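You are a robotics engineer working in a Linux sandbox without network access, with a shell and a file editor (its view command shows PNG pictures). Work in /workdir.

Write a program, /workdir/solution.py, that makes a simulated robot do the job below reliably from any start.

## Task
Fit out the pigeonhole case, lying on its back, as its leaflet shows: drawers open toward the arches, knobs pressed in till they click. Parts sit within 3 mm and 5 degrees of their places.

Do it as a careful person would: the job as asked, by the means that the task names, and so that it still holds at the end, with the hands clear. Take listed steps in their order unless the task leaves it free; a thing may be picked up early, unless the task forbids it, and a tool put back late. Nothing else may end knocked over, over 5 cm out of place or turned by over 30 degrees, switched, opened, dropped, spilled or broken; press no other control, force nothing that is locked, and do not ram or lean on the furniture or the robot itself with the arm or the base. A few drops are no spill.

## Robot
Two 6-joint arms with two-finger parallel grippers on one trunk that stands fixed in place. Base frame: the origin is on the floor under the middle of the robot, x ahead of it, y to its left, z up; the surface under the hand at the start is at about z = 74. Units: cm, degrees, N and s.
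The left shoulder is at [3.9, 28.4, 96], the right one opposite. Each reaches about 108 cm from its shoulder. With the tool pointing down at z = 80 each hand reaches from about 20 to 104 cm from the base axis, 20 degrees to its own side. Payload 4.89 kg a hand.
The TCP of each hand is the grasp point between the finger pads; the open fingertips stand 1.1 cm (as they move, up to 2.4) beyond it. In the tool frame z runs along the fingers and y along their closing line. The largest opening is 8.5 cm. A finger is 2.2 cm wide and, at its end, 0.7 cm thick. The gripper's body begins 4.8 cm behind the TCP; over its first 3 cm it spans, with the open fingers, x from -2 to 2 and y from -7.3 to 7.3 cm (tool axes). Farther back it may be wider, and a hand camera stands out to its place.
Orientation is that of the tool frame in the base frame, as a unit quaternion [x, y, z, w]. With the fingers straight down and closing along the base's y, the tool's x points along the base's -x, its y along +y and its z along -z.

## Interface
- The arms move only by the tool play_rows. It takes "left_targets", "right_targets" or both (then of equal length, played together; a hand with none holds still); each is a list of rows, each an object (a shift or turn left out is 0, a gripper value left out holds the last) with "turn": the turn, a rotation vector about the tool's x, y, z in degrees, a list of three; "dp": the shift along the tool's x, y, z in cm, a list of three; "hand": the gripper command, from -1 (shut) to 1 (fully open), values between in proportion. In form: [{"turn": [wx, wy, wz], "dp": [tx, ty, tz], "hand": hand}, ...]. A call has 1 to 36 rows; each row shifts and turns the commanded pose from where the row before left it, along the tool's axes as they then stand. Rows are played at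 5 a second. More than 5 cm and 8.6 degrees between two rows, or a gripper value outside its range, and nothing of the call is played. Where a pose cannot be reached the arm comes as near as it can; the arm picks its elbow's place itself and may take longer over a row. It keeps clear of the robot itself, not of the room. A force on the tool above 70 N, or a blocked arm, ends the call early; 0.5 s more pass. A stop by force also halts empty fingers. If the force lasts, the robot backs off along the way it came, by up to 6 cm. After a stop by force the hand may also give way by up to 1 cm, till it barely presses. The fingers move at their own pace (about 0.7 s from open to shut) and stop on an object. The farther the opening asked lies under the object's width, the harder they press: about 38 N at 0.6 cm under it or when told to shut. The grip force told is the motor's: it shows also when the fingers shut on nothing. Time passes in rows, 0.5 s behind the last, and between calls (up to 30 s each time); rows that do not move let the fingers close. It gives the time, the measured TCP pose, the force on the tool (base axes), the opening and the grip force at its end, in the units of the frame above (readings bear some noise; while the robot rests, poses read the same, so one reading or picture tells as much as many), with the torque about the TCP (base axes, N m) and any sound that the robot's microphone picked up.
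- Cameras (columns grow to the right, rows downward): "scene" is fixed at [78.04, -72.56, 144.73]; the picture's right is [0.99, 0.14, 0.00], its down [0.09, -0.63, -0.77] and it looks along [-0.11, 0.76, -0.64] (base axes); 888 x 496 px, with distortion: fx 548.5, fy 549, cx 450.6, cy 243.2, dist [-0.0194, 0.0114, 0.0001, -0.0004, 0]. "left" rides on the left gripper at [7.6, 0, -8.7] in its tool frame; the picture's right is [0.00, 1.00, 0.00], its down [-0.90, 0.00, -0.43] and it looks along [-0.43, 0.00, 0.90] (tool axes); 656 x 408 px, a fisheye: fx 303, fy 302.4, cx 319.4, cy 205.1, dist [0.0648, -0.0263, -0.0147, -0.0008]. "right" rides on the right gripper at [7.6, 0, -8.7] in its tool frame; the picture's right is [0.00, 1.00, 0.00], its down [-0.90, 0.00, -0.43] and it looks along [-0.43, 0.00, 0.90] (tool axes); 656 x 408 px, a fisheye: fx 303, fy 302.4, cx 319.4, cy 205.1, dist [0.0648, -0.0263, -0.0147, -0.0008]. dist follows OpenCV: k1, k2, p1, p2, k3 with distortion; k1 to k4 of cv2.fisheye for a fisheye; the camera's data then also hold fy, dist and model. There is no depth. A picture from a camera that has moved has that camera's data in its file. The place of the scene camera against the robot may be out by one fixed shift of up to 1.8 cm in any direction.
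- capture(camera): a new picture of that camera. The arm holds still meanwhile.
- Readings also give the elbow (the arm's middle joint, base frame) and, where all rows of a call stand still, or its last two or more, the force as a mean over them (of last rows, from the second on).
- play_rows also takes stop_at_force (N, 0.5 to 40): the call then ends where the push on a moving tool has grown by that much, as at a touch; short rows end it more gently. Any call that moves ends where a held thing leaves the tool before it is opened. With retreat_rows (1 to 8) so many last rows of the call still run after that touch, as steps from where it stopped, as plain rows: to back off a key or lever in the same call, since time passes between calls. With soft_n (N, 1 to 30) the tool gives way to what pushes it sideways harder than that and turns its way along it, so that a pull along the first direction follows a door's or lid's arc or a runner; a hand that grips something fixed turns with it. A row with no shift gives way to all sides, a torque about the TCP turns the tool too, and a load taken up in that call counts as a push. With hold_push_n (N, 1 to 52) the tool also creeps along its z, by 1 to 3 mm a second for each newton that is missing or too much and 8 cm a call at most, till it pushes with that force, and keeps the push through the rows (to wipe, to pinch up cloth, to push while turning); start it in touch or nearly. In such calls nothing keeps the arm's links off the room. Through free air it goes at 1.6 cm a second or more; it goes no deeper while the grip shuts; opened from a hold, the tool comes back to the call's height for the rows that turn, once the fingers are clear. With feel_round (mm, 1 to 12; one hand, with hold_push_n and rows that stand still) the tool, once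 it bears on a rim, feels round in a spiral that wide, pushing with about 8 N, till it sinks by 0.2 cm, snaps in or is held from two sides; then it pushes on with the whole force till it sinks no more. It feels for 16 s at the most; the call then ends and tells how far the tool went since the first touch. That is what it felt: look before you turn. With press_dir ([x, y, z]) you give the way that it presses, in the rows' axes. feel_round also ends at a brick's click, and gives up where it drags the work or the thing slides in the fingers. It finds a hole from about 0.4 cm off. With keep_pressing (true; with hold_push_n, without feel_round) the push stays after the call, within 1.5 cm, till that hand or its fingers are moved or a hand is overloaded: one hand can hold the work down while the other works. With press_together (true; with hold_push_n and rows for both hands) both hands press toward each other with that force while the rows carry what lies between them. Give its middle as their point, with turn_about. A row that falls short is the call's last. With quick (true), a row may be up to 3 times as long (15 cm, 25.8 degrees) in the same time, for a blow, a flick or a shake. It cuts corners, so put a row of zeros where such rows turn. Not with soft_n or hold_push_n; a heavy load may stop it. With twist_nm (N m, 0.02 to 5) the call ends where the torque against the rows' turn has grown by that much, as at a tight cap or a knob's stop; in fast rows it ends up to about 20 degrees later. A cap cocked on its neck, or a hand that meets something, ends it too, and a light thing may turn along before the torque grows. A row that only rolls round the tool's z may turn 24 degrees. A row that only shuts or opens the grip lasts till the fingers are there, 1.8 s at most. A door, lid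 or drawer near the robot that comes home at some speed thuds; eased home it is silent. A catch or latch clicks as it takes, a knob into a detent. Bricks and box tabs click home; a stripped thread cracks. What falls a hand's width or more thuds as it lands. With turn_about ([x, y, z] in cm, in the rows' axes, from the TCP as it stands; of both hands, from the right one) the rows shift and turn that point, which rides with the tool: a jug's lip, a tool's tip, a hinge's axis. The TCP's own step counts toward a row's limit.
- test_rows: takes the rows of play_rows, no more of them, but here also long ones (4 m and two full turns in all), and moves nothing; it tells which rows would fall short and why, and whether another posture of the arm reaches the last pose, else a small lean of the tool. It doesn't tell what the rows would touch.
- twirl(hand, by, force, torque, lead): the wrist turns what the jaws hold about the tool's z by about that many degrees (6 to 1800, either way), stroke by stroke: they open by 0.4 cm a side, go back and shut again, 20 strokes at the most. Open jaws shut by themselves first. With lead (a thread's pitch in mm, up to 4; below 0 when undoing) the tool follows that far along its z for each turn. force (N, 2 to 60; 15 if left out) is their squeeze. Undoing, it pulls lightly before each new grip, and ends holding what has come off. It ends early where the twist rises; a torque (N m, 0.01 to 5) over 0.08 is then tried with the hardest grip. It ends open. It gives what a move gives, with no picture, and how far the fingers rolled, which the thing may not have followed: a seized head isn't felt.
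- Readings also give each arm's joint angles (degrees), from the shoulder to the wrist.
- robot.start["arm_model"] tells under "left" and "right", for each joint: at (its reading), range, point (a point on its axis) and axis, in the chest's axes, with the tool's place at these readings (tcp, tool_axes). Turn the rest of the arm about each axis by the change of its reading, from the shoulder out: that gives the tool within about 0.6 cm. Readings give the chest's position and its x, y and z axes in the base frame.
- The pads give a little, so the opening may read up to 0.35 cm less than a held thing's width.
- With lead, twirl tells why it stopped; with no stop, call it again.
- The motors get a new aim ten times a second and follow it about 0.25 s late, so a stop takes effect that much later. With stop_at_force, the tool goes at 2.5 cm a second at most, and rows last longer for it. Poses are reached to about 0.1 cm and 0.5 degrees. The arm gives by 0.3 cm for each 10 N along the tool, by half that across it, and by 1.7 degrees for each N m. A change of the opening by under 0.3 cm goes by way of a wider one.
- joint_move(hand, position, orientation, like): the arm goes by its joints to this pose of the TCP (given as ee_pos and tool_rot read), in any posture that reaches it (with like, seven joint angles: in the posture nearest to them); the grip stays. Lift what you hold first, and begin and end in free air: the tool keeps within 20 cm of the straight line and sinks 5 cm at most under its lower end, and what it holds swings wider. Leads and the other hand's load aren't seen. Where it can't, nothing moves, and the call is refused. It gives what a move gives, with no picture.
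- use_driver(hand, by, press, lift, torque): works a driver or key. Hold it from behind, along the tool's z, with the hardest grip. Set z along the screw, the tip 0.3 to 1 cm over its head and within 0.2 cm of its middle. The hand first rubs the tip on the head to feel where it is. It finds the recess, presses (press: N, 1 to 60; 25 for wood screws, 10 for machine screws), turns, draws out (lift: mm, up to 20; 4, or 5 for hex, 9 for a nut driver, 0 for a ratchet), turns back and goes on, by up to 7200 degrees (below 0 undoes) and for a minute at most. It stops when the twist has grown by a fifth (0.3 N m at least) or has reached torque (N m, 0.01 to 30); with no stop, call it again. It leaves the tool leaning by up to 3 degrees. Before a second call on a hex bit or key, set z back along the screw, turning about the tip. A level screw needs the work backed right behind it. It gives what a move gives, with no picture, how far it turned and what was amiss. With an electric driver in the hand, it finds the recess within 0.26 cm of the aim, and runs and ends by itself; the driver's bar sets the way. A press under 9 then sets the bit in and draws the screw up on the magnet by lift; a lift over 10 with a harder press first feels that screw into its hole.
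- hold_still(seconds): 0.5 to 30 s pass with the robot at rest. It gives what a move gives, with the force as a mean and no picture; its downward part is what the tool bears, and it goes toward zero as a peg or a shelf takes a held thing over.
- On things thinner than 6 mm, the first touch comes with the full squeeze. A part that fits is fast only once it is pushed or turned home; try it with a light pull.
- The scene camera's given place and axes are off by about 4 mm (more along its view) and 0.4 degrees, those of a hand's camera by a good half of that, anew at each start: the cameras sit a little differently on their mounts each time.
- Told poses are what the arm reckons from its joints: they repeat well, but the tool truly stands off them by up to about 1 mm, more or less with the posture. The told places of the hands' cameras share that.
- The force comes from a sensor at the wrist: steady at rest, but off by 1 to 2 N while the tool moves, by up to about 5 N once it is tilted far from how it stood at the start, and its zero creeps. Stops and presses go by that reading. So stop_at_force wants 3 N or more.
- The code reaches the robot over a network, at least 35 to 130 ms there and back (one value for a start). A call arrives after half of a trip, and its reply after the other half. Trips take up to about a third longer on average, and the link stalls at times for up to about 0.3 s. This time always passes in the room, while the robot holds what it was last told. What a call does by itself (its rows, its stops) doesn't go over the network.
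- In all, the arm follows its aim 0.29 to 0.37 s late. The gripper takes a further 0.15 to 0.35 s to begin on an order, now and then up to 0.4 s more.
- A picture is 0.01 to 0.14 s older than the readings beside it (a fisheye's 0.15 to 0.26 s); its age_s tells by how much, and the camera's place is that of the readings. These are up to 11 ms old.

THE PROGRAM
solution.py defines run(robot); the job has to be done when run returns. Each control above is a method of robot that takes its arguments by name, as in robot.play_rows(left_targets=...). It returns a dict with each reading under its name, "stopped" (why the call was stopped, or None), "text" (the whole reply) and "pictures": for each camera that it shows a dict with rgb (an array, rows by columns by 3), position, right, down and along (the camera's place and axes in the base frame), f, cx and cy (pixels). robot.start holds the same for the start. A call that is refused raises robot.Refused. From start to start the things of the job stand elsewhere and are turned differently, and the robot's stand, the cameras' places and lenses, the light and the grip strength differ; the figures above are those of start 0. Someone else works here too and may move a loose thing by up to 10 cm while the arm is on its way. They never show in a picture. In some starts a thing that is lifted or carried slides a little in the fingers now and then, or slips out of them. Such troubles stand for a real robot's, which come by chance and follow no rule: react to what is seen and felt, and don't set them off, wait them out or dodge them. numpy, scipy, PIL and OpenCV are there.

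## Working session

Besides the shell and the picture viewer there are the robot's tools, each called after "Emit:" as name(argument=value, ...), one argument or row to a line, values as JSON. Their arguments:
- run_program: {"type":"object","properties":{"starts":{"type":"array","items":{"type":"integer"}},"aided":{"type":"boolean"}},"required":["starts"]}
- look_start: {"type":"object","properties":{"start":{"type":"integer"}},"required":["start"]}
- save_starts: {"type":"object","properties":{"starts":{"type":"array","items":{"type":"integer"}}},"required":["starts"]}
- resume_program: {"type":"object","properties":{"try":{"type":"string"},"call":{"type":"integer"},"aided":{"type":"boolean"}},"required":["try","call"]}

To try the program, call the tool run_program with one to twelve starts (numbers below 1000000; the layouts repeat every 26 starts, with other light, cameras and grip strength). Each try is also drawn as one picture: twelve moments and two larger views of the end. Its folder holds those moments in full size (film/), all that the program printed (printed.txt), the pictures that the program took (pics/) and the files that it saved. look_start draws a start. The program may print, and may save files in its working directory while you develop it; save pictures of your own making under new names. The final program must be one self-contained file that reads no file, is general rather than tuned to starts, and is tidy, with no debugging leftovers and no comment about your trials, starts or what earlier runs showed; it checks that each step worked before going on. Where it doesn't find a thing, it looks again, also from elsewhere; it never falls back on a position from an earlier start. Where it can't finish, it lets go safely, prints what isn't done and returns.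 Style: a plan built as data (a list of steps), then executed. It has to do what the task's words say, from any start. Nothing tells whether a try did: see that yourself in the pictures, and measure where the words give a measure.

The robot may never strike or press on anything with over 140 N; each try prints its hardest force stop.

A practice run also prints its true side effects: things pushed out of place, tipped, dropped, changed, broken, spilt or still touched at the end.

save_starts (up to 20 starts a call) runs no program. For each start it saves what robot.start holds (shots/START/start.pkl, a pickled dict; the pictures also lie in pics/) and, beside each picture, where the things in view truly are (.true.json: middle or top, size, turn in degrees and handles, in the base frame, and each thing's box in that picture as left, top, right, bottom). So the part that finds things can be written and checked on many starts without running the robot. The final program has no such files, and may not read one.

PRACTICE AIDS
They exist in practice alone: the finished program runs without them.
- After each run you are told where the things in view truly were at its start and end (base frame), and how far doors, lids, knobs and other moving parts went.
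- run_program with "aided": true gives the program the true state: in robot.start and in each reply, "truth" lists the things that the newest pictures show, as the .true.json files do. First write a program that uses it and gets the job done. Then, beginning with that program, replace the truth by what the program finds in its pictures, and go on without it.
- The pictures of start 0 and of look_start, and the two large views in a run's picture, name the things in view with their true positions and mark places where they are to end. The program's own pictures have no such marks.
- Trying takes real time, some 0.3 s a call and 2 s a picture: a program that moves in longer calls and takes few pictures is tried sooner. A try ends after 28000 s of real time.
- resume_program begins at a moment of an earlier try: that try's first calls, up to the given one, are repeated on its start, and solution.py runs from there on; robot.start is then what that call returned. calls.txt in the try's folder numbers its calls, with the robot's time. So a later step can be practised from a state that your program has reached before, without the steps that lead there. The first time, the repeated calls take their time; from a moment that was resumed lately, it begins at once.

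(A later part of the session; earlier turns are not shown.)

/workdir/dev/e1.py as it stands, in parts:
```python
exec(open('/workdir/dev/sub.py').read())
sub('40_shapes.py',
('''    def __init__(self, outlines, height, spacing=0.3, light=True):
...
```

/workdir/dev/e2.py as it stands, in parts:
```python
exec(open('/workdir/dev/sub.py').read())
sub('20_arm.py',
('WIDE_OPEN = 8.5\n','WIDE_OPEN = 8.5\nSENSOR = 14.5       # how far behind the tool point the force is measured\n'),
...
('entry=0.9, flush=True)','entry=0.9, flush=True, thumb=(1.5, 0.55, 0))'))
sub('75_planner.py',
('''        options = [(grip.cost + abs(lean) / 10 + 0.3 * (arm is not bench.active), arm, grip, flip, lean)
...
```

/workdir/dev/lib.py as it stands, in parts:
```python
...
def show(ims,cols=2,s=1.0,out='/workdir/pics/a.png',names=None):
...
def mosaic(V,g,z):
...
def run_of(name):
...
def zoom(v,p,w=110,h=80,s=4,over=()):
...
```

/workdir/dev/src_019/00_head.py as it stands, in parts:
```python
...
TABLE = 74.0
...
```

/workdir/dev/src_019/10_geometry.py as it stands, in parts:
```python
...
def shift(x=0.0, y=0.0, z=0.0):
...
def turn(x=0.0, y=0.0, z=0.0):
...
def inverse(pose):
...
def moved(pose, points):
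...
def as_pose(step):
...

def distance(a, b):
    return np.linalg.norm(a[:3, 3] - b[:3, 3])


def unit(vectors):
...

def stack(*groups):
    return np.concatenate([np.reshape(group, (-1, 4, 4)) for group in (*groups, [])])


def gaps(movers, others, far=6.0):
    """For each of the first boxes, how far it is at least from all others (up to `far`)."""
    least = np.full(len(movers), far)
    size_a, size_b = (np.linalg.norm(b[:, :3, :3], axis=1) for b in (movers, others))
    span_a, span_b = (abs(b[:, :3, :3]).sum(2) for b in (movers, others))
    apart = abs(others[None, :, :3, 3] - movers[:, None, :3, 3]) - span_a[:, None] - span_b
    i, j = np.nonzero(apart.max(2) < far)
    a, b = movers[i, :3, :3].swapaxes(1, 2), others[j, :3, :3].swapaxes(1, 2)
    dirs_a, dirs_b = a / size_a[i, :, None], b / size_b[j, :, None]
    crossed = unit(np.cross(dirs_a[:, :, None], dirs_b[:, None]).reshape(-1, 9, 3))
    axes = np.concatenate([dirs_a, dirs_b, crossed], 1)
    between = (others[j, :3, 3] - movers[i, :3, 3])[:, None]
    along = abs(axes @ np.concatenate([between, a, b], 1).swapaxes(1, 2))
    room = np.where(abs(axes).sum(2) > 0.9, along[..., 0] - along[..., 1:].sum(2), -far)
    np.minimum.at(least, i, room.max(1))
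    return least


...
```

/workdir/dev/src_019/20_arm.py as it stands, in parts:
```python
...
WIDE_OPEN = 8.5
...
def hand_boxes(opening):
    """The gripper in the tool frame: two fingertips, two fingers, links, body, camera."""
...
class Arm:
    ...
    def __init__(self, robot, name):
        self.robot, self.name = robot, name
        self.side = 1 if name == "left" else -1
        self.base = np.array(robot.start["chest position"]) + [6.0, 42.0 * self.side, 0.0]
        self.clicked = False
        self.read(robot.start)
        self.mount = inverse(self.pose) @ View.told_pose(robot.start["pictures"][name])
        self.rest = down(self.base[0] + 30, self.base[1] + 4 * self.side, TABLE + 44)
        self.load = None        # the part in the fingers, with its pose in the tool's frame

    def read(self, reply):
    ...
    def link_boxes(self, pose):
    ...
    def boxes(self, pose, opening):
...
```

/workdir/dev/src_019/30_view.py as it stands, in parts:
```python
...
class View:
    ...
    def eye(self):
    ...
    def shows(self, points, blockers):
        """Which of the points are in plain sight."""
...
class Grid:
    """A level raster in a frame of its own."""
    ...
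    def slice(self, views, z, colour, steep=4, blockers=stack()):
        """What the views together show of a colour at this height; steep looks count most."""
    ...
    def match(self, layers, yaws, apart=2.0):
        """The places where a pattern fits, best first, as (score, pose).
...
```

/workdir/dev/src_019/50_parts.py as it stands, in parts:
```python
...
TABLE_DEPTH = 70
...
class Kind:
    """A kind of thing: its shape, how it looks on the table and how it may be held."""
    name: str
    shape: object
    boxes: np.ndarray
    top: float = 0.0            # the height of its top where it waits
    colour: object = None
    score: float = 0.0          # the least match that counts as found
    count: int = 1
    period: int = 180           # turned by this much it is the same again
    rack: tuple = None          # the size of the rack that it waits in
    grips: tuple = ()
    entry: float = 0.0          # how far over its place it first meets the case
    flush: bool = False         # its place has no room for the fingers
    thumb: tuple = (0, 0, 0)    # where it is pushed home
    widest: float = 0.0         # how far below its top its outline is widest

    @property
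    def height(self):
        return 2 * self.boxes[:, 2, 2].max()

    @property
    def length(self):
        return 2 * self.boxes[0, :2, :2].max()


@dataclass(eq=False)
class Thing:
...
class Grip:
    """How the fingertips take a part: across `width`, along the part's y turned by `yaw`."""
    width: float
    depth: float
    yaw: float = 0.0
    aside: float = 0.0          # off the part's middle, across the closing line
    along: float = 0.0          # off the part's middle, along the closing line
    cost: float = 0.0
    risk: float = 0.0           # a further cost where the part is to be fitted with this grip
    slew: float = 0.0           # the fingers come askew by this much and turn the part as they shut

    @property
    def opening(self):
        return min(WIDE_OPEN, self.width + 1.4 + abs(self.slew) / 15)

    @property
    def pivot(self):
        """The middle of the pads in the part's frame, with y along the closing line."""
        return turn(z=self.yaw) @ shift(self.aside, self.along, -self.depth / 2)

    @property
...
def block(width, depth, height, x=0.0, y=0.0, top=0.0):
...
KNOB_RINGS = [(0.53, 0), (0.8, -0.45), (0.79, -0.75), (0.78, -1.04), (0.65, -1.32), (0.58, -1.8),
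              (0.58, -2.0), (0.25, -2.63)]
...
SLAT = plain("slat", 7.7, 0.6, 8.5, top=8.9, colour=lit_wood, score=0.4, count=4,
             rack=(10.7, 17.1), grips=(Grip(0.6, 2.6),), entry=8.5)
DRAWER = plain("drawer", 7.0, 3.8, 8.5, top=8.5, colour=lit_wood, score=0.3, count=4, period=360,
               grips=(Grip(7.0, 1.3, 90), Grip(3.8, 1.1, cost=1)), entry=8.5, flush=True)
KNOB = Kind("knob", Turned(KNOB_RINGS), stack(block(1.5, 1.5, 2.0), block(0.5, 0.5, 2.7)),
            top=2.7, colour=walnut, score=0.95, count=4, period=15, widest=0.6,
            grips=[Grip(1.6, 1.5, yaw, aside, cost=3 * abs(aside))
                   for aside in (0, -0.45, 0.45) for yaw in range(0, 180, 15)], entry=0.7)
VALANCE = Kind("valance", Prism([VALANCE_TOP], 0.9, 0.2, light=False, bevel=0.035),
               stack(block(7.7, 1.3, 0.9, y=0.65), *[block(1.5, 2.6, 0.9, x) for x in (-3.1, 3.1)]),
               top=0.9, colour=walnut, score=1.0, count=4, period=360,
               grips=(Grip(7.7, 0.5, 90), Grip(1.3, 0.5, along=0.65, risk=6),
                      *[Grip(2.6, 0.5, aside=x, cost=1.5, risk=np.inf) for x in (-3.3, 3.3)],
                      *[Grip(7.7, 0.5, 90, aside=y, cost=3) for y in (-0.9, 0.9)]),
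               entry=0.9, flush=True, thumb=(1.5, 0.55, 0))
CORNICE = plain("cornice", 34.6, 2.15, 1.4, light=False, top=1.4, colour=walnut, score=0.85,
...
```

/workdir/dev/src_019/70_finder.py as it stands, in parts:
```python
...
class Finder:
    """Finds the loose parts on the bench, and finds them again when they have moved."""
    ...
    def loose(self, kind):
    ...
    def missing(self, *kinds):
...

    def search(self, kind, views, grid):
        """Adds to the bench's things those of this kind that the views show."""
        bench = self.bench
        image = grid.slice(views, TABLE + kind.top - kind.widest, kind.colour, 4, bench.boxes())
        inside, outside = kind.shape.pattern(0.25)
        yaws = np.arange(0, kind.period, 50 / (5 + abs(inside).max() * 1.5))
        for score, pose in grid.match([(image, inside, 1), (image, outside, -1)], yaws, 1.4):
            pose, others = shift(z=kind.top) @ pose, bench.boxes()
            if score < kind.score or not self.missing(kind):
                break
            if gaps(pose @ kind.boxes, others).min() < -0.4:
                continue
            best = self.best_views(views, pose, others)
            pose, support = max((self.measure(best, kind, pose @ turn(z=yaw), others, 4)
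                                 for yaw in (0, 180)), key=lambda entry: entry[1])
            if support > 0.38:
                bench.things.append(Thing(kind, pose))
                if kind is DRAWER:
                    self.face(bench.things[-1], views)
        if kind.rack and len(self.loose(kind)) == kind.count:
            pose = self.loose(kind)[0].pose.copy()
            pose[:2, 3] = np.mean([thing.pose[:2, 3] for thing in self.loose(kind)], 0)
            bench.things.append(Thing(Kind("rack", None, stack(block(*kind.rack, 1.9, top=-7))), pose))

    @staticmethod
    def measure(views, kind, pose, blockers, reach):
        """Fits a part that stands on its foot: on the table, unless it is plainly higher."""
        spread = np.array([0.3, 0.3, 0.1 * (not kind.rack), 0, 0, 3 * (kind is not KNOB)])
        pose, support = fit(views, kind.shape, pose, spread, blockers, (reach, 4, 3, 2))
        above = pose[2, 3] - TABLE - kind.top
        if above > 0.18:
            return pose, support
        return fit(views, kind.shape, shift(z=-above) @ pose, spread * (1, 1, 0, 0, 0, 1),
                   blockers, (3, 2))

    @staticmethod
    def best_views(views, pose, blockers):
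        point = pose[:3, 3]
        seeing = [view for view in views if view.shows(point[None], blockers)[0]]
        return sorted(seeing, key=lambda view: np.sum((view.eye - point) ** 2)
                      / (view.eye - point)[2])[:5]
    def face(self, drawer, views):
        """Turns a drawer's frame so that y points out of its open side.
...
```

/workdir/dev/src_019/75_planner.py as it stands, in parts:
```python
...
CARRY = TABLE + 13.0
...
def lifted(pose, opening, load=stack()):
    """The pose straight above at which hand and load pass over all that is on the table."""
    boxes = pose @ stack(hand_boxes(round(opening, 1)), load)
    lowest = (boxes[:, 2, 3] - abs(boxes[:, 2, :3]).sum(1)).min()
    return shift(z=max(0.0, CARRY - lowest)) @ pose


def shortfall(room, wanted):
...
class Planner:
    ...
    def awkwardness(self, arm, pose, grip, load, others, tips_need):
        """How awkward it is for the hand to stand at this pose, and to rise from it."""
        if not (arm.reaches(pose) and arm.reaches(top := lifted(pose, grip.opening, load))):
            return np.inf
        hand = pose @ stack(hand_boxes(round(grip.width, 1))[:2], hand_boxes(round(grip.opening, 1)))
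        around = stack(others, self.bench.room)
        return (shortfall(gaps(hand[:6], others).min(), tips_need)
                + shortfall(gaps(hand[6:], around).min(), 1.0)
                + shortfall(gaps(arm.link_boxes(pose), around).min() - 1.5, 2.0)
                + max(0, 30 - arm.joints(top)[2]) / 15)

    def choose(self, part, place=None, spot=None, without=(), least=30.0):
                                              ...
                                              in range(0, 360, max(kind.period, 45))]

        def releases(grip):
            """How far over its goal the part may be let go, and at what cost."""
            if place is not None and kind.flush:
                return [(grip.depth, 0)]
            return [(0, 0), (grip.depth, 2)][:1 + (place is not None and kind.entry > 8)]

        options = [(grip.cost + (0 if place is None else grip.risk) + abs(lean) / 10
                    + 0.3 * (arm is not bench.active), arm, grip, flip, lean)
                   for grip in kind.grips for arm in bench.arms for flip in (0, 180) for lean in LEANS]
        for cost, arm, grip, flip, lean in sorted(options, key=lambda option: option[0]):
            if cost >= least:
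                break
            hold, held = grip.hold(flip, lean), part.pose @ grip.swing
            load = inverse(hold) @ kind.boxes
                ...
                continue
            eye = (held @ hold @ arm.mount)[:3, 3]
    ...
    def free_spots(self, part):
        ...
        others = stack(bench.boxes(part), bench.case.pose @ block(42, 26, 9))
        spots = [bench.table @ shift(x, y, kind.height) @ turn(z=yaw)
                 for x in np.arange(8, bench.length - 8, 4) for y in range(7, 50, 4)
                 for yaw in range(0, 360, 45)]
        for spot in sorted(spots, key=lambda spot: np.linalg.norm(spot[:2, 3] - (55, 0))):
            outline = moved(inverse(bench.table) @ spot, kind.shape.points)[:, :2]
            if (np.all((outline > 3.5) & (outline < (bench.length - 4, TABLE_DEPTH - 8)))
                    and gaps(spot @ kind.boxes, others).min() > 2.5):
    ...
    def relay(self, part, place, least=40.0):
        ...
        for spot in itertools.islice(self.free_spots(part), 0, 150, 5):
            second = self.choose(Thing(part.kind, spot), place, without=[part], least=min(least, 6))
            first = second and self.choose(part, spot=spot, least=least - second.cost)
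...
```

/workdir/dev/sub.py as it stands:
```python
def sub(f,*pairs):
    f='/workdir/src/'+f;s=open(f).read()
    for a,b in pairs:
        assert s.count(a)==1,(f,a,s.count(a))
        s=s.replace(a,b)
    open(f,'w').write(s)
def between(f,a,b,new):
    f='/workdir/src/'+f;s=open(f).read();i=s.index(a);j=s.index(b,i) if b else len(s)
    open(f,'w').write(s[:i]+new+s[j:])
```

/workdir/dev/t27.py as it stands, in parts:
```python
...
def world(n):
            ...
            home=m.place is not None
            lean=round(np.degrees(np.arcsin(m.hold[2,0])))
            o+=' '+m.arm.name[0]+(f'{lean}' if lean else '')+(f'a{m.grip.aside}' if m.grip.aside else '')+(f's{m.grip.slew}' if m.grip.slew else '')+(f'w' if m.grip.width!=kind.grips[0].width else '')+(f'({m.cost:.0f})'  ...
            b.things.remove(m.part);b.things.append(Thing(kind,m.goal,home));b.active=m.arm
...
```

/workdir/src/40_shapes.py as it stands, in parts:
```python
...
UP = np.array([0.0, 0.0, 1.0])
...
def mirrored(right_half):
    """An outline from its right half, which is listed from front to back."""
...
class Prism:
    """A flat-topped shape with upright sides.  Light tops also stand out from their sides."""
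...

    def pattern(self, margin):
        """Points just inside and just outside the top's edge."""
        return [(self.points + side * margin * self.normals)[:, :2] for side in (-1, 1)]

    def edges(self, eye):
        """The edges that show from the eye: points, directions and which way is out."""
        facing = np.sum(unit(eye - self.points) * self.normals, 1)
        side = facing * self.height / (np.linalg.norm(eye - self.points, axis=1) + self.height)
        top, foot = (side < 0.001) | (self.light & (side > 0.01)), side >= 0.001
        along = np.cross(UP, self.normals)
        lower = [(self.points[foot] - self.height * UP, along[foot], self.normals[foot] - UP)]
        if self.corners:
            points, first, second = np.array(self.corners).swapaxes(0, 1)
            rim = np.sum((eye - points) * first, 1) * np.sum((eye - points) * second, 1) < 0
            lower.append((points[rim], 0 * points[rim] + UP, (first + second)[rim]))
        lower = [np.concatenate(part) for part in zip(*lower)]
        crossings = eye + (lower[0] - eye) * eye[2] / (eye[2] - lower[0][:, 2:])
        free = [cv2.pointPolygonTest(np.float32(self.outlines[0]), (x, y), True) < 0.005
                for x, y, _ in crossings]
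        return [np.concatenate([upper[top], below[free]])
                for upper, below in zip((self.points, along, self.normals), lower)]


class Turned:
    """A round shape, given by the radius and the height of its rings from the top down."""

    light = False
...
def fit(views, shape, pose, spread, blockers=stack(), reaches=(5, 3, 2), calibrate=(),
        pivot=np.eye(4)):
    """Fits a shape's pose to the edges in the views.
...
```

View /workdir/pics/a.png

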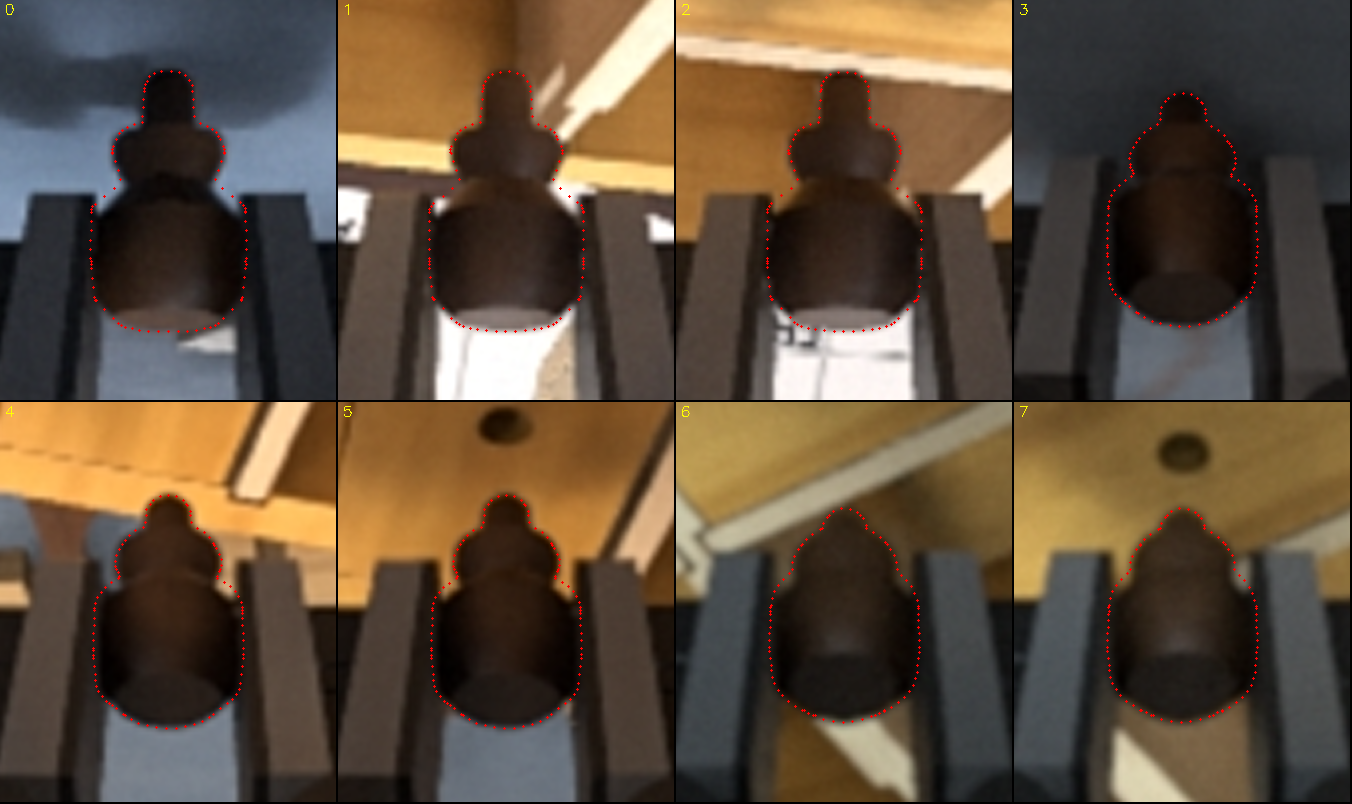

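```bash
cd /workdir; export OMP_NUM_THREADS=1; cat > /tmp/e.py <<'E'
exec(open('/workdir/dev/sub.py').read())
between('50_parts.py','KNOB_RINGS =','\nHOLE =','''KNOB_RINGS = [(0.53, 0), (0.74, -0.25), (0.8, -0.6), (0.77, -1.0), (0.43, -1.42), (0.59, -1.85),
              (0.56, -2.0), (0.27, -2.01), (0.27, -2.6), (0.19, -2.7)]
''')
E
python /tmp/e.py; cat > dev/t45.py <<'E'
exec(open('/workdir/dev/lib.py').read())
ims=[];names=[]
V,arms,D=run_of('019_start15');v=V[112];t=min([t for t in v.things if not t.fitted],key=lambda t:distance(t.pose,v.hand))
p,s=fit([v],KNOB.shape,t.pose,(.1,.1,.1,0,0,0));ims.append(zoom(v,moved(p,(0,0,-1.3)),42,42,4,[(KNOB.shape,p)]));names.append('up')
for r,p in(('019_start19',(79.7,-30.1,74.8)),('019_start22',(87.3,-25.7,74.8))):
    V,arms,D=run_of(r);p=np.array(p)
    c=[(np.linalg.norm(v.eye-p),i) for i,v in enumerate(V) if i>100 and v.shows(p[None]+(0,0,.3),stack())[0]]
    bl=stack(*[t.boxes for t in V[-1].things if t.kind is not KNOB])
    W=[V[i] for d,i in sorted(c)[:14]]
    best=[]
    for yaw in range(0,360,30):
        for dx,dy in itertools.product((-.5,0,.5),repeat=2):
            q=shift(*p+(dx,dy,0))@turn(z=yaw)@turn(y=-80)@shift(z=.8)
            best.append(fit(W[3:9],KNOB.shape,q,(0,.3,.3,4,0,0),bl,(5,3),pivot=shift(z=-.8)))
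    q=max(best,key=lambda e:e[1])[0]
    q,s=fit(W,KNOB.shape,q,(.3,.3,.3,4,4,0),bl,(4,3,2,2),pivot=shift(z=-.8))
    print(r,s,'axis',q[:3,2],'slope',np.degrees(np.arcsin(q[2,2])),'head',moved(q,(0,0,-.8)),'lowest',moved(q,KNOB.shape.points)[:,2].min())
    for t in V[-1].things:
        if t.kind.name=='rack': print(' gap to rack',gaps(q@KNOB.boxes,t.boxes))
    for v in W[:2]+W[4:12:3]:
        d=np.linalg.norm(v.eye-p);im=zoom(v,moved(q,(0,0,-1.3)),42*12/d,42*12/d,4*d/12,[(KNOB.shape,q)]);ims.append(np.uint8(255*(im/255.)**.6));names.append(r[9:])
show(ims,6,.75,names=names)
E
time python dev/t45.py
```

```text
019_start19 0.8117816091954023 axis [-0.72 -0.67  0.17] slope 9.59350137924697 head [ 80.   -29.73  74.83] lowest 74.03361183868778
 gap to rack [6. 6.]
 gap to rack [0.84 0.26]
019_start22 0.8004484304932735 axis [-0.52 -0.82  0.24] slope 13.822665892412601 head [ 87.6  -25.45  74.89] lowest 74.06017267108729
 gap to rack [6. 6.]
 gap to rack [0.52 0.89]
real	0m13.349s
user	0m13.035s
sys	0m0.324s
```

View /workdir/pics/a.png

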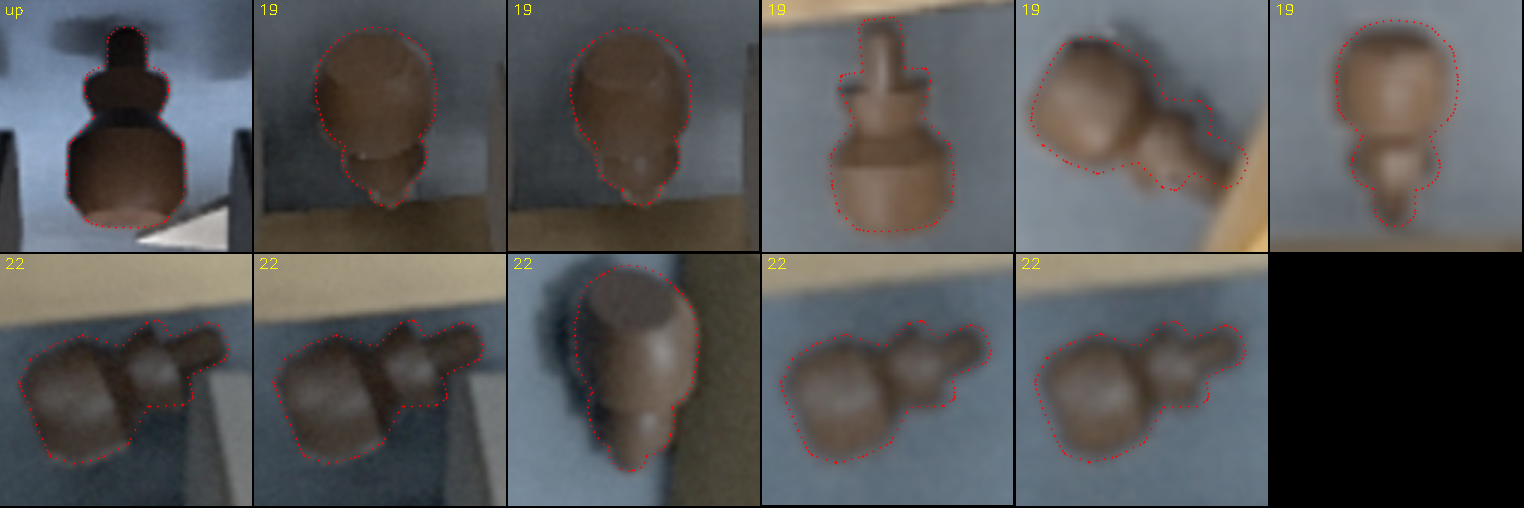

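```bash
cd /workdir; export OMP_NUM_THREADS=1; cat > /tmp/e.py <<'E'
exec(open('/workdir/dev/sub.py').read())
sub('10_geometry.py',('''def gaps(movers''','''def lowest(boxes):
    return (boxes[:, 2, 3] - abs(boxes[:, 2, :3]).sum(1)).min()


def gaps(movers'''),
('''def distance(a, b):''','''def slope(axis):
    """The angle between an axis and the upright."""
    return np.degrees(np.arccos(np.clip(axis[2], -1, 1)))


def distance(a, b):'''))
between('40_shapes.py','''        facing = np.sum(unit(eye - self.points)''','class Turned','''        facing = np.sum(unit(eye - self.points) * self.normals, 1)
        side = facing * self.height / (np.linalg.norm(eye - self.points, axis=1) + self.height)
        above, below = eye[2] > 0, eye[2] < -self.height
        top = ((side >= 0.001) != above) | (self.light & (side > 0.01))
        foot = (side >= 0.001) != below
        along = np.cross(UP, self.normals)
        lower = [(self.points[foot] - self.height * UP, along[foot], self.normals[foot] - UP)]
        if self.corners:
            points, first, second = np.array(self.corners).swapaxes(0, 1)
            rim = np.sum((eye - points) * first, 1) * np.sum((eye - points) * second, 1) < 0
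            lower.append((points[rim], 0 * points[rim] + UP, (first + second)[rim]))
        lower = [np.concatenate(part) for part in zip(*lower)]
        crossings = eye + (lower[0] - eye) * eye[2] / (eye[2] - lower[0][:, 2:])
        free = [not above or cv2.pointPolygonTest(np.float32(self.outlines[0]), (x, y), True) < 0.005
                for x, y, _ in crossings]
        upper = self.points, along, self.normals + UP * (not above)
        return [np.concatenate([high[top], low[free]]) for high, low in zip(upper, lower)]


''')
sub('50_parts.py',
('''    widest: float = 0.0         # how far below its top its outline is widest
''','''    lying: tuple = None         # the face that is up, and its outline, if it may be found lying
'''),
('''    @property
    def length(self):
        return 2 * self.boxes[0, :2, :2].max()
''','''    @property
    def length(self):
        return 2 * self.boxes[0, :2, :2].max()

    def resting(self, face):
        """Its pose on a floor at the origin, with this face up."""
        pose = inverse(as_pose(face))
        return shift(z=-lowest(pose @ self.boxes)) @ pose
'''),
('''    slew: float = 0.0           # the fingers come askew by this much and turn the part as they shut
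''','''    slew: float = 0.0           # the fingers come askew by this much and turn the part as they shut
    face: tuple = (0,) * 6      # what counts as the top, as a step from the part's own
'''),
('''        return turn(z=self.yaw) @ shift(self.aside, self.along, -self.depth / 2)
''','''        return as_pose(self.face) @ turn(z=self.yaw) @ shift(self.aside, self.along, -self.depth / 2)
'''),
('''\nHOLE =''','''KNOB_SIDE = (0, -0.785, -0.547, 79, 0, 0)
SLAT_SIDE = (0, -0.3, -1.3, 90, 0, 0)

HOLE ='''),
('''             rack=(10.7, 17.1), grips=(Grip(0.6, 2.6),), entry=8.5)''',
'''             rack=(10.7, 17.1), entry=8.5,
             grips=(Grip(0.6, 2.6), Grip(7.7, 0.5, 90, face=SLAT_SIDE)))'''))
between('50_parts.py','KNOB = Kind','VALANCE = Kind','''KNOB = Kind("knob", Turned(KNOB_RINGS),
            stack(block(1.5, 1.5, 1.2), block(1, 1, 2), block(0.5, 0.5, 2.7)),
            top=2.7, colour=walnut, score=0.95, count=4, period=15, entry=0.7,
            lying=(KNOB_SIDE, Prism([mirrored(KNOB_RINGS[::-1]) + (0, 0.7)], 0)),
            grips=[*[Grip(1.6, 1.5, yaw, aside, cost=3 * abs(aside))
                     for aside in (0, -0.45, 0.45) for yaw in range(0, 180, 15)],
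                   *[Grip(1.6, 1.47, 90, aside, cost=abs(aside), face=KNOB_SIDE)
                     for aside in (0.3, 0.7, -0.5)],
                   *[Grip(2.7, 1.47, 0, aside, -0.68, 3, np.inf, face=KNOB_SIDE)
                     for aside in (0, -0.45, 0.45)]])
''')
sub('75_planner.py',
('''    boxes = pose @ stack(hand_boxes(round(opening, 1)), load)
    lowest = (boxes[:, 2, 3] - abs(boxes[:, 2, :3]).sum(1)).min()
    return shift(z=max(0.0, CARRY - lowest)) @ pose
''','''    return shift(z=max(0.0, CARRY - lowest(pose @ stack(hand_boxes(round(opening, 1)), load)))) @ pose
'''),
('''        around = stack(others, self.bench.room)
        return (''','''        around, links = stack(others, self.bench.room), arm.link_boxes(pose)
        parked, = [other.parked for other in self.bench.arms if other is not arm]
        return (slope(-pose[:3, 2]) / 20
                + shortfall(gaps(stack(links, arm.boxes(top, grip.opening)), parked, 9).min() - 5, 4)
                + '''),
('gaps(arm.link_boxes(pose), around)','gaps(links, around)'),
('''        options = [(grip.cost + (0 if place is None else grip.risk) + abs(lean) / 10
                    + 0.3 * (arm is not bench.active), arm, grip, flip, lean)
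                   for grip in kind.grips for arm in bench.arms for flip in (0, 180) for lean in LEANS]
        for cost, arm, grip, flip, lean in sorted(options, key=lambda option: option[0]):
            if cost >= least:
                break
''','''        options = [(grip.cost + (0 if place is None else grip.risk) + 0.3 * (arm is not bench.active),
                    arm, grip, flip, lean)
                   for lean in LEANS for grip in kind.grips for arm in bench.arms for flip in (0, 180)
                   if slope((part.pose @ grip.pivot)[:3, 2]) < 60]
        for cost, arm, grip, flip, lean in options:
            if cost + abs(lean) / 10 >= least + slope(part.pose[:3, 2]) / 10:
                continue
'''),
('''        spots = [bench.table @ shift(x, y, kind.height) @ turn(z=yaw)
''','''        face = min((grip.face for grip in kind.grips),
                   key=lambda face: slope((part.pose @ as_pose(face))[:3, 2]))
        spots = [bench.table @ shift(x, y) @ turn(z=yaw) @ kind.resting(face)
'''),
('''            outline = moved(inverse(bench.table) @ spot, kind.shape.points)[:, :2]
''','''            outline = moved(inverse(bench.table) @ spot @ kind.boxes[0], CORNERS)[:, :2]
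'''),
('least=min(least, 6))','least=min(least, 9))'))
sub('10_geometry.py',('''def stack(*groups):''','''CORNERS = np.array(list(itertools.product((-1, 1), repeat=3)))


def stack(*groups):'''))
sub('20_arm.py',('''        self.load = None ''','''        self.parked = self.boxes(self.rest, WIDE_OPEN)
        self.load = None '''))
between('70_finder.py','    def search(self','    @staticmethod\n    def best_views','''    def search(self, kind, views, grid):
        """Adds to the bench's things those of this kind that the views show."""
        bench, others, found = self.bench, self.bench.boxes(), []
        looks = [(shift(z=kind.top), kind.top - 0.6 * (kind is KNOB), kind.shape, kind.period)]
        if kind.lying:
            looks.append((kind.resting(kind.lying[0]), 0.7, kind.lying[1], 360))
        for rest, height, outline, period in looks:
            image = grid.slice(views, TABLE + height, kind.colour, 4, others)
            inside, outside = outline.pattern(0.25)
            yaws = np.arange(0, period, 50 / (5 + abs(inside).max() * 1.5))
            for score, pose in grid.match([(image, inside, 1), (image, outside, -1)], yaws, 1.4):
                if score >= kind.score and gaps(pose @ rest @ kind.boxes, others).min() > -0.4:
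                    best = self.best_views(views, pose @ rest, others)
                    for yaw in (0, 180):
                        fitted, support = self.measure(best, kind, pose @ turn(z=yaw) @ rest, others, 4)
                        found.append((score + support, support, fitted))
                        note("cand", kind.name, height, score, support, fitted[:3, 3])
        for _, support, pose in sorted(found, key=lambda entry: -entry[0]):
            if (support > 0.38 and self.missing(kind)
                    and gaps(pose @ kind.boxes, bench.boxes()).min() > -0.4):
                bench.things.append(Thing(kind, pose))
                if kind is DRAWER:
                    self.face(bench.things[-1], views)
        if kind.rack and len(self.loose(kind)) == kind.count:
            pose = self.loose(kind)[0].pose.copy()
            pose[:2, 3] = np.mean([thing.pose[:2, 3] for thing in self.loose(kind)], 0)
            bench.things.append(Thing(Kind("rack", None, stack(block(*kind.rack, 1.9, top=-7))), pose))

    @staticmethod
    def measure(views, kind, pose, blockers, reach):
        """Fits a part's pose; one that stands is on the table, unless it is plainly higher."""
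        if slope(pose[:3, 2]) > 0.1:
            middle = inverse(pose) @ shift(*(pose @ kind.boxes[0])[:3, 3])
            return fit(views, kind.shape, pose, (0.3, 0.3, 0.1, 0.7, 0.7, 4), blockers,
                       (reach, 4, 3, 2), pivot=middle)
        spread = np.array([0.3, 0.3, 0.1 * (not kind.rack), 0, 0, 3 * (kind is not KNOB)])
        pose, support = fit(views, kind.shape, pose, spread, blockers, (reach, 4, 3, 2))
        above = pose[2, 3] - TABLE - kind.top
        if above > 0.18:
            return pose, support
        return fit(views, kind.shape, shift(z=-above) @ pose, spread * (1, 1, 0, 0, 0, 1),
                   blockers, (3, 2))

''')
E
python /tmp/e.py; cat > dev/t46.py <<'E'
exec(open('/workdir/dev/lib.py').read())
exec(open('/workdir/dev/t27.py').read().split("if __name__")[0].split('\n',1)[1])
C=[]
def note(*a): C.append(a)
for n in map(int,sys.argv[1:]):
    b=world(n);old=[t for t in b.things if t.kind is KNOB];b.things=[t for t in b.things if t.kind is not KNOB];C.clear();T=time.time()
    Finder(b).search(KNOB,b.views[2:],Grid(b.table,(-4,b.length),(-4,TABLE_DEPTH),0.2))
    o=f'{n}:'
    for t in b.things:
        if t.kind is KNOB:
            near=[c for c in C if np.linalg.norm(c[5][:2]-t.pose[:2,3])<2]
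            o+=f' | {t.pose[0,3]:.0f},{t.pose[1,3]:.0f}'+'UL'[int(slope(t.pose[:3,2])>30)]
            for h in(2.1,.7):
                m=max([c for c in near if abs(c[2]-h)<.1],key=lambda c:c[3]+c[4],default=None)
                o+=f' {m[3]:.2f}/{m[4]:.2f}' if m else ' -'
    rest=[c for c in C if min([np.linalg.norm(c[5][:2]-t.pose[:2,3]) for t in b.things if t.kind is KNOB],default=9)>=2]
    m=max(rest,key=lambda c:c[3]+c[4],default=None)
    print(o,'|| next',m and f'{m[2]:.1f} {m[3]:.2f}/{m[4]:.2f} {m[5][:2].round()}',f'{time.time()-T:.0f}s',flush=True)
E
(python dev/t46.py 0 1 2 3 4 5 6 7 8 9 10 11 12 > /tmp/a.txt 2>&1 &  python dev/t46.py 13 14 15 16 17 18 19 20 21 22 23 24 25 > /tmp/b.txt 2>&1; wait); cat /tmp/a.txt /tmp/b.txt | sed 's/ 0\./ ./g; s/\/0\./\/./g'
```

```text
Traceback (most recent call last):
  File "/workdir/dev/t46.py", line 7, in <module>
    Finder(b).search(KNOB,b.views[2:],Grid(b.table,(-4,b.length),(-4,TABLE_DEPTH),0.2))
    ~~~~~~~~~~~~~~~~^^^^^^^^^^^^^^^^^^^^^^^^^^^^^^^^^^^^^^^^^^^^^^^^^^^^^^^^^^^^^^^^^^^
  File "/workdir/src/70_finder.py", line 48, in search
    inside, outside = outline.pattern(0.25)
                      ^^^^^^^^^^^^^^^
AttributeError: 'Turned' object has no attribute 'pattern'
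Traceback (most recent call last):
  File "/workdir/dev/t46.py", line 7, in <module>
    Finder(b).search(KNOB,b.views[2:],Grid(b.table,(-4,b.length),(-4,TABLE_DEPTH),0.2))
    ~~~~~~~~~~~~~~~~^^^^^^^^^^^^^^^^^^^^^^^^^^^^^^^^^^^^^^^^^^^^^^^^^^^^^^^^^^^^^^^^^^^
  File "/workdir/src/70_finder.py", line 48, in search
    inside, outside = outline.pattern(0.25)
                      ^^^^^^^^^^^^^^^
AttributeError: 'Turned' object has no attribute 'pattern'
```

```bash
cd /workdir; export OMP_NUM_THREADS=1; cat > /tmp/e.py <<'E'
exec(open('/workdir/dev/sub.py').read())
sub('40_shapes.py',('''    def edges(self, eye):
        """Its outline: where''','''    def pattern(self, margin):
        """Points within and just outside its widest ring."""
        return [self.normals[:, :2] * (self.radii.max() + side * margin) for side in (-1, 1.5)]

    def edges(self, eye):
        """Its outline: where'''))
E
python /tmp/e.py; (python dev/t46.py 0 1 2 3 4 5 6 7 8 9 10 11 12 > /tmp/a.txt 2>&1 &  python dev/t46.py 13 14 15 16 17 18 19 20 21 22 23 24 25 > /tmp/b.txt 2>&1; wait); cat /tmp/a.txt /tmp/b.txt | sed 's/ 0\./ ./g; s/\/0\./\/./g'
```

```text
0: | 52,-7U 1.73/1.00 - | 64,-2U 1.72/.97 - | 101,-14U 1.58/.95 1.11/.62 | 93,-9U 1.60/.84 - || next None 6s
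1: | 61,-2U 1.88/.96 - | 81,-19U 1.71/.93 - | 93,-38U 1.67/.95 - | 101,-2U 1.65/.93 1.05/.52 || next None 5s
2: | 83,29U 1.79/.95 - | 70,-1U 1.68/.91 - | 72,-10U 1.41/.88 - | 83,10U 1.42/.79 - || next None 5s
3: | 94,-3U 1.77/.98 - | 81,-23U 1.72/.98 - | 61,-16U 1.72/.98 - | 56,-18U 1.67/.97 - || next None 5s
4: | 93,-36U 1.77/.95 - | 66,-9U 1.77/.88 - | 103,-5U 1.69/.95 - | 84,-20L - 1.49/.82 || next None 5s
5: | 92,-32U 1.75/.99 - | 60,-21U 1.70/.95 - | 103,-16U 1.54/.95 - | 71,-22U 1.36/.77 - || next None 6s
6: | 45,-49U 1.88/.95 - | 60,-89U 1.78/.99 - | 71,-69U 1.79/.91 - | 46,-69U 1.73/.91 - || next None 4s
7: | 64,-53U 1.90/.81 - | 28,-59U 1.59/.93 - | 61,-60U 1.48/.95 - | 51,-69U 1.45/.91 - || next None 7s
8: | 69,-16U 1.82/.93 - | 78,-8U 1.74/.97 - | 54,-3U 1.49/.86 - | 73,-13U 1.46/.82 - || next None 5s
9: | 60,1U 1.83/.91 - | 73,-21U 1.74/.96 - | 63,-7U 1.70/.97 - | 59,-4U 1.76/.86 - || next None 4s
10: | 36,-28U 1.87/1.00 - | 55,-68U 1.76/1.00 - | 54,-74U 1.75/.98 - | 34,-47U 1.76/.96 - || next .7 .98/.00 [30.  .] 4s
11: | 55,-0U 1.82/.94 - | 78,-38U 1.84/.88 - | 57,-17U 1.75/.89 - | 53,-15U 1.47/.92 - || next None 5s
12: | 57,-8U 1.80/.97 - | 92,-17U 1.68/.93 - | 102,4U 1.59/.90 1.17/.52 | 67,-4L - 1.10/.76 || next None 6s
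13: | 69,-52U 1.86/.92 - | 32,-48U 1.68/.95 - | 40,-36U 1.63/.92 - | 43,-58U 1.33/.79 - || next None 5s
14: | 78,-19U 1.76/.99 - | 91,6U 1.74/.94 - | 87,-42U 1.76/.89 - | 95,-19U 1.62/.92 .98/.44 || next None 4s
15: | 54,-14U 1.81/.93 - | 57,-17U 1.76/.94 - | 61,-21U 1.73/.92 - | 96,2U 1.68/.92 1.13/.54 || next None 5s
16: | 76,-7U 1.82/1.00 - | 57,5U 1.82/.94 - | 80,-25U 1.83/.85 - | 67,-12U 1.73/.85 - || next None 6s
17: | 82,-22U 1.74/.95 - | 61,-10U 1.74/.93 - | 57,-11U 1.74/.92 - | 95,8U 1.67/.94 .98/.49 || next None 5s
18: | 98,-37U 1.68/.90 - | 64,-20U 1.71/.81 - | 101,-11U 1.60/.89 - | 69,-35U 1.30/.72 - || next None 5s
19: | 64,-26U 1.78/.92 - | 60,-28U 1.74/.94 - | 97,-27U 1.62/.96 - | 79,-30L .96/.55 1.63/.86 || next None 5s
20: | 53,3U 1.81/.99 - | 57,12U 1.85/.85 - | 68,-11U 1.73/.86 - | 69,-15U 1.73/.82 - || next None 5s
21: | 92,14U 1.84/.97 - | 63,-8U 1.72/.90 - | 65,-14U 1.60/.96 - | 59,-9U 1.50/.87 - || next None 5s
22: | 68,-15U 1.73/.95 - | 99,-35U 1.68/.93 - | 55,-19U 1.35/.98 - | 87,-26L - 1.38/.80 || next None 5s
23: | 94,-1U 1.81/.98 1.00/.47 | 104,-3U 1.66/.94 1.01/.55 | 77,-11U 1.68/.89 - | 64,-11L - 1.43/.70 || next None 6s
24: | 63,-18U 1.79/1.00 - | 97,-11U 1.70/1.00 - | 103,-9U 1.61/.99 .98/.49 | 110,-34U 1.39/.98 - || next None 6s
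Traceback (most recent call last):
  File "/workdir/dev/t46.py", line 6, in <module>
    b=world(n);old=[t for t in b.things if t.kind is KNOB];b.things=[t for t in b.things if t.kind is not KNOB];C.clear();T=time.time()
  File "<string>", line 2, in world
  File "<string>", line 47, in bench_of
  File "<string>", line 45, in survey_of
IndexError: list index out of range
```

```bash
cd /workdir; export OMP_NUM_THREADS=1; cat > /tmp/e.py <<'E'
exec(open('/workdir/dev/sub.py').read())
sub('75_planner.py',('if cost + abs(lean) / 10 >= least + slope(part.pose[:3, 2]) / 10:','if cost + (abs(lean) - slope(part.pose[:3, 2])) / 10 >= least:'))
E
python /tmp/e.py; cat > dev/t47.py <<'E'
exec(open('/workdir/dev/lib.py').read())
exec(open('/workdir/dev/t27.py').read().split("if __name__")[0].split('\n',1)[1])
def note(*a): pass
for n in (4,12,19,22,23):
    b=world(n);b.things=[t for t in b.things if t.kind is not KNOB]
    Finder(b).search(KNOB,b.views[2:],Grid(b.table,(-4,b.length),(-4,TABLE_DEPTH),0.2))
    pickle.dump([(t.kind.name,t.pose) for t in b.things],open(f'/workdir/dev/found{n}.pkl','wb'))
E
python dev/t47.py; sed -i "s/lean=round(np.degrees(np.arcsin(m.hold\[2,0\])))/lean=round(np.degrees(np.arcsin((m.part.pose@m.hold)[2,0])))/; s/+(f'w' if/+('L' if any(m.grip.face) else '')+(f'w' if/" dev/t27.py; (python dev/t27.py 4 12 19 7 0 1 2 3 5 6 8 9 10 > /tmp/a.txt 2>&1 &  python dev/t27.py 22 23 11 13 14 15 16 17 18 20 21 24 > /tmp/b.txt 2>&1; wait); cat /tmp/a.txt /tmp/b.txt
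```

```text
4: DIV l l l SLA r r-10 r-20(5) l40(6) DRA l l l l KNO l r-10 r40(4) r10a0.3L(8) VAL r r r r COR r-30(3) 18s
12: DIV l l l SLA r r r-20(4) l30(5) DRA l l l l KNO l r FAIL VAL r r r r-10 COR r40(4) 72s
19: DIV l l l SLA r r r r-10 DRA r r r r KNO r r r-10 r40a0.3L(4) VAL r r r r-10 COR r30(3) 16s
7: DIV r r r SLA r r r r DRA r r r r KNO r ra0.45 r20a-0.45(4) ra0.45(6) VAL r20 r30(3) ra0.9(5) rw> r COR r 39s
0: DIV l l l SLA r r r l-10 DRA l l l l KNO l l r-10 r-30(3) VAL r r l-10 r20a3.3w(4)> r COR r 23s
1: DIV l l l SLA r r-10 r20(4) l40(6) DRA l l l l KNO l r r r-30(4) VAL r r r r-10 COR r-10 11s
2: DIV l l l SLA l l-10 l-10 l10 DRA l l l l KNO l l l(4) l-10a-0.45(4) VAL l l-10 l-10(3) lw> l COR r-40(5)> l 53s
3: DIV l l l SLA r r r r-10 DRA r r r r KNO r r r r20 VAL r r r rw> r COR r 20s
5: DIV l l l SLA r r r r-10 DRA r r r r KNO r r r r-30(3) VAL l l10 l-10 r20(4) COR r 12s
6: DIV r r r SLA r r r r DRA r r r r KNO r r r r-10 VAL r r r ra0.9(3) COR r 14s
8: DIV l l la4 SLA l-10 l10 l10 l20(3) DRA l l l l KNO l l l l VAL l l l l COR r50(6)> r 28s
9: DIV l l l SLA r r-10 l10 l20(3) DRA l l lw l KNO l l l r VAL l l lw> l r50a0.9(11)> l COR r-10> l 24s
10: DIV l r r SLA r r r r DRA r r r r KNO r r r r10 VAL r l r10a0.9(5) r10w> r COR r 15s
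22: DIV l l l SLA r r r r-20(3) DRA r r r r KNO r r r-10 FAIL VAL l l r r20w> l COR r> l 51s
23: DIV l l l SLA r r r-10 l30(5) DRA l l l l KNO r20a-0.45(4) r20a0.45(4) r50(7) r10a-0.5L(6)> r20a0.3L(4) VAL r r r r-10 COR r-30(4) 55s
11: DIV l l l SLA r r r r-20(3) DRA r r r r KNO r r r r VAL l l l rw> l COR r-20(3)> l 15s
13: DIV l r r SLA r r r r DRA r r r r KNO r r20 r10 r10a0.45(3) VAL r-10 r rw> r rw> r COR r 29s
14: DIV l l l SLA r r10 r-20(4) l40(6) DRA l l l l KNO r r r-10 l10(3) VAL l l-10 rw> r r-30(3)> l COR r10 21s
15: DIV l l l SLA r r r r-20(3) DRA r r r r KNO r r r r40(5) VAL r r-10 r r40w(4)> r COR r40s-35(10)> r 23s
16: DIV l l la-4 SLA l-10 l-10 l-10 l20(3) DRA l l l l KNO l l l r-10 VAL r l l-10 lw> l COR r-20(3) 22s
17: DIV l l l SLA r r r-10 l-10 DRA l l l l KNO l l r l20 VAL l l r rw> r COR r-30s-20(7)> l 21s
18: DIV l l l SLA r r r r DRA r r r l KNO l r-10 ra-0.45(3) r-30(3) VAL r r r ra0.9(3) COR r 22s
20: DIV l l l SLA l-10 l-10 l-10 l20(3) DRA l l l l KNO l l l l VAL l l r r COR r10 20s
21: DIV l l l SLA r r10 l10 l20(3) DRA l l l l KNO l l l l10 VAL l l l l-10(3) COR r-40s-35(11)> l 34s
24: DIV l l l SLA r r r r-10 DRA r r r r KNO r r20 r30(4) r-40(4) VAL r r r r COR r 18s
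```

```bash
cd /workdir; export OMP_NUM_THREADS=1; cat > dev/t48.py <<'E'
exec(open('/workdir/dev/lib.py').read())
exec(open('/workdir/dev/t27.py').read().split("if __name__")[0].split('\n',1)[1])
ims=[];names=[]
for n,p in((12,(67,-4)),(12,(102,4)),(22,(87,-26)),(4,(84,-20)),(23,(64,-11)),(23,(104,-3))):
    b=world(n);g=Grid(shift(*p,TABLE),(-12,12),(-12,12),.05);im=np.ascontiguousarray(mosaic(b.views[2:],g,TABLE+.8))
    for t in b.things:
        for bx in t.boxes:
            q=(moved(bx,CORNERS)[:,:2]-p+12)/.05
            cv2.polylines(im,[cv2.convexHull(np.int32(q))],True,(255,0,0),1)
    ims.append(im[::-1]);names.append(f'{n} {p}')
    k=min([t for t in b.things if t.kind is KNOB],key=lambda t:np.hypot(*(t.pose[:2,3]-p)))
    print(n,k.pose[:3,3],k.pose[:3,2],[(t.kind.name,round(gaps(k.boxes,t.boxes).min(),1)) for t in b.things if t is not k and gaps(k.boxes,t.boxes).min()<4])
show(ims,3,names=names)
E
python dev/t48.py
```

```text
12 [66.68 -4.17 75.02] [-0.98 -0.09  0.19] [('case', np.float64(0.2)), ('valance', np.float64(3.6))]
12 [102.23   4.34  76.7 ] [0. 0. 1.] [('leaflet', np.float64(1.1))]
22 [ 87.19 -26.05  74.9 ] [-0.52 -0.83  0.2 ] [('slat', np.float64(3.4)), ('slat', np.float64(2.2)), ('rack', np.float64(0.7)), ('cornice', np.float64(2.0))]
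4 [ 84.22 -19.8   74.97] [0.94 0.27 0.19] [('slat', np.float64(3.4)), ('rack', np.float64(1.7)), ('knob holder', np.float64(0.6)), ('valance', np.float64(2.1))]
23 [ 63.99 -10.93  74.97] [-0.96 -0.22  0.19] [('valance', np.float64(0.2)), ('valance', np.float64(0.4)), ('valance', np.float64(3.0))]
23 [104.01  -3.1   76.7 ] [0. 0. 1.] [('leaflet', np.float64(1.2))]
```

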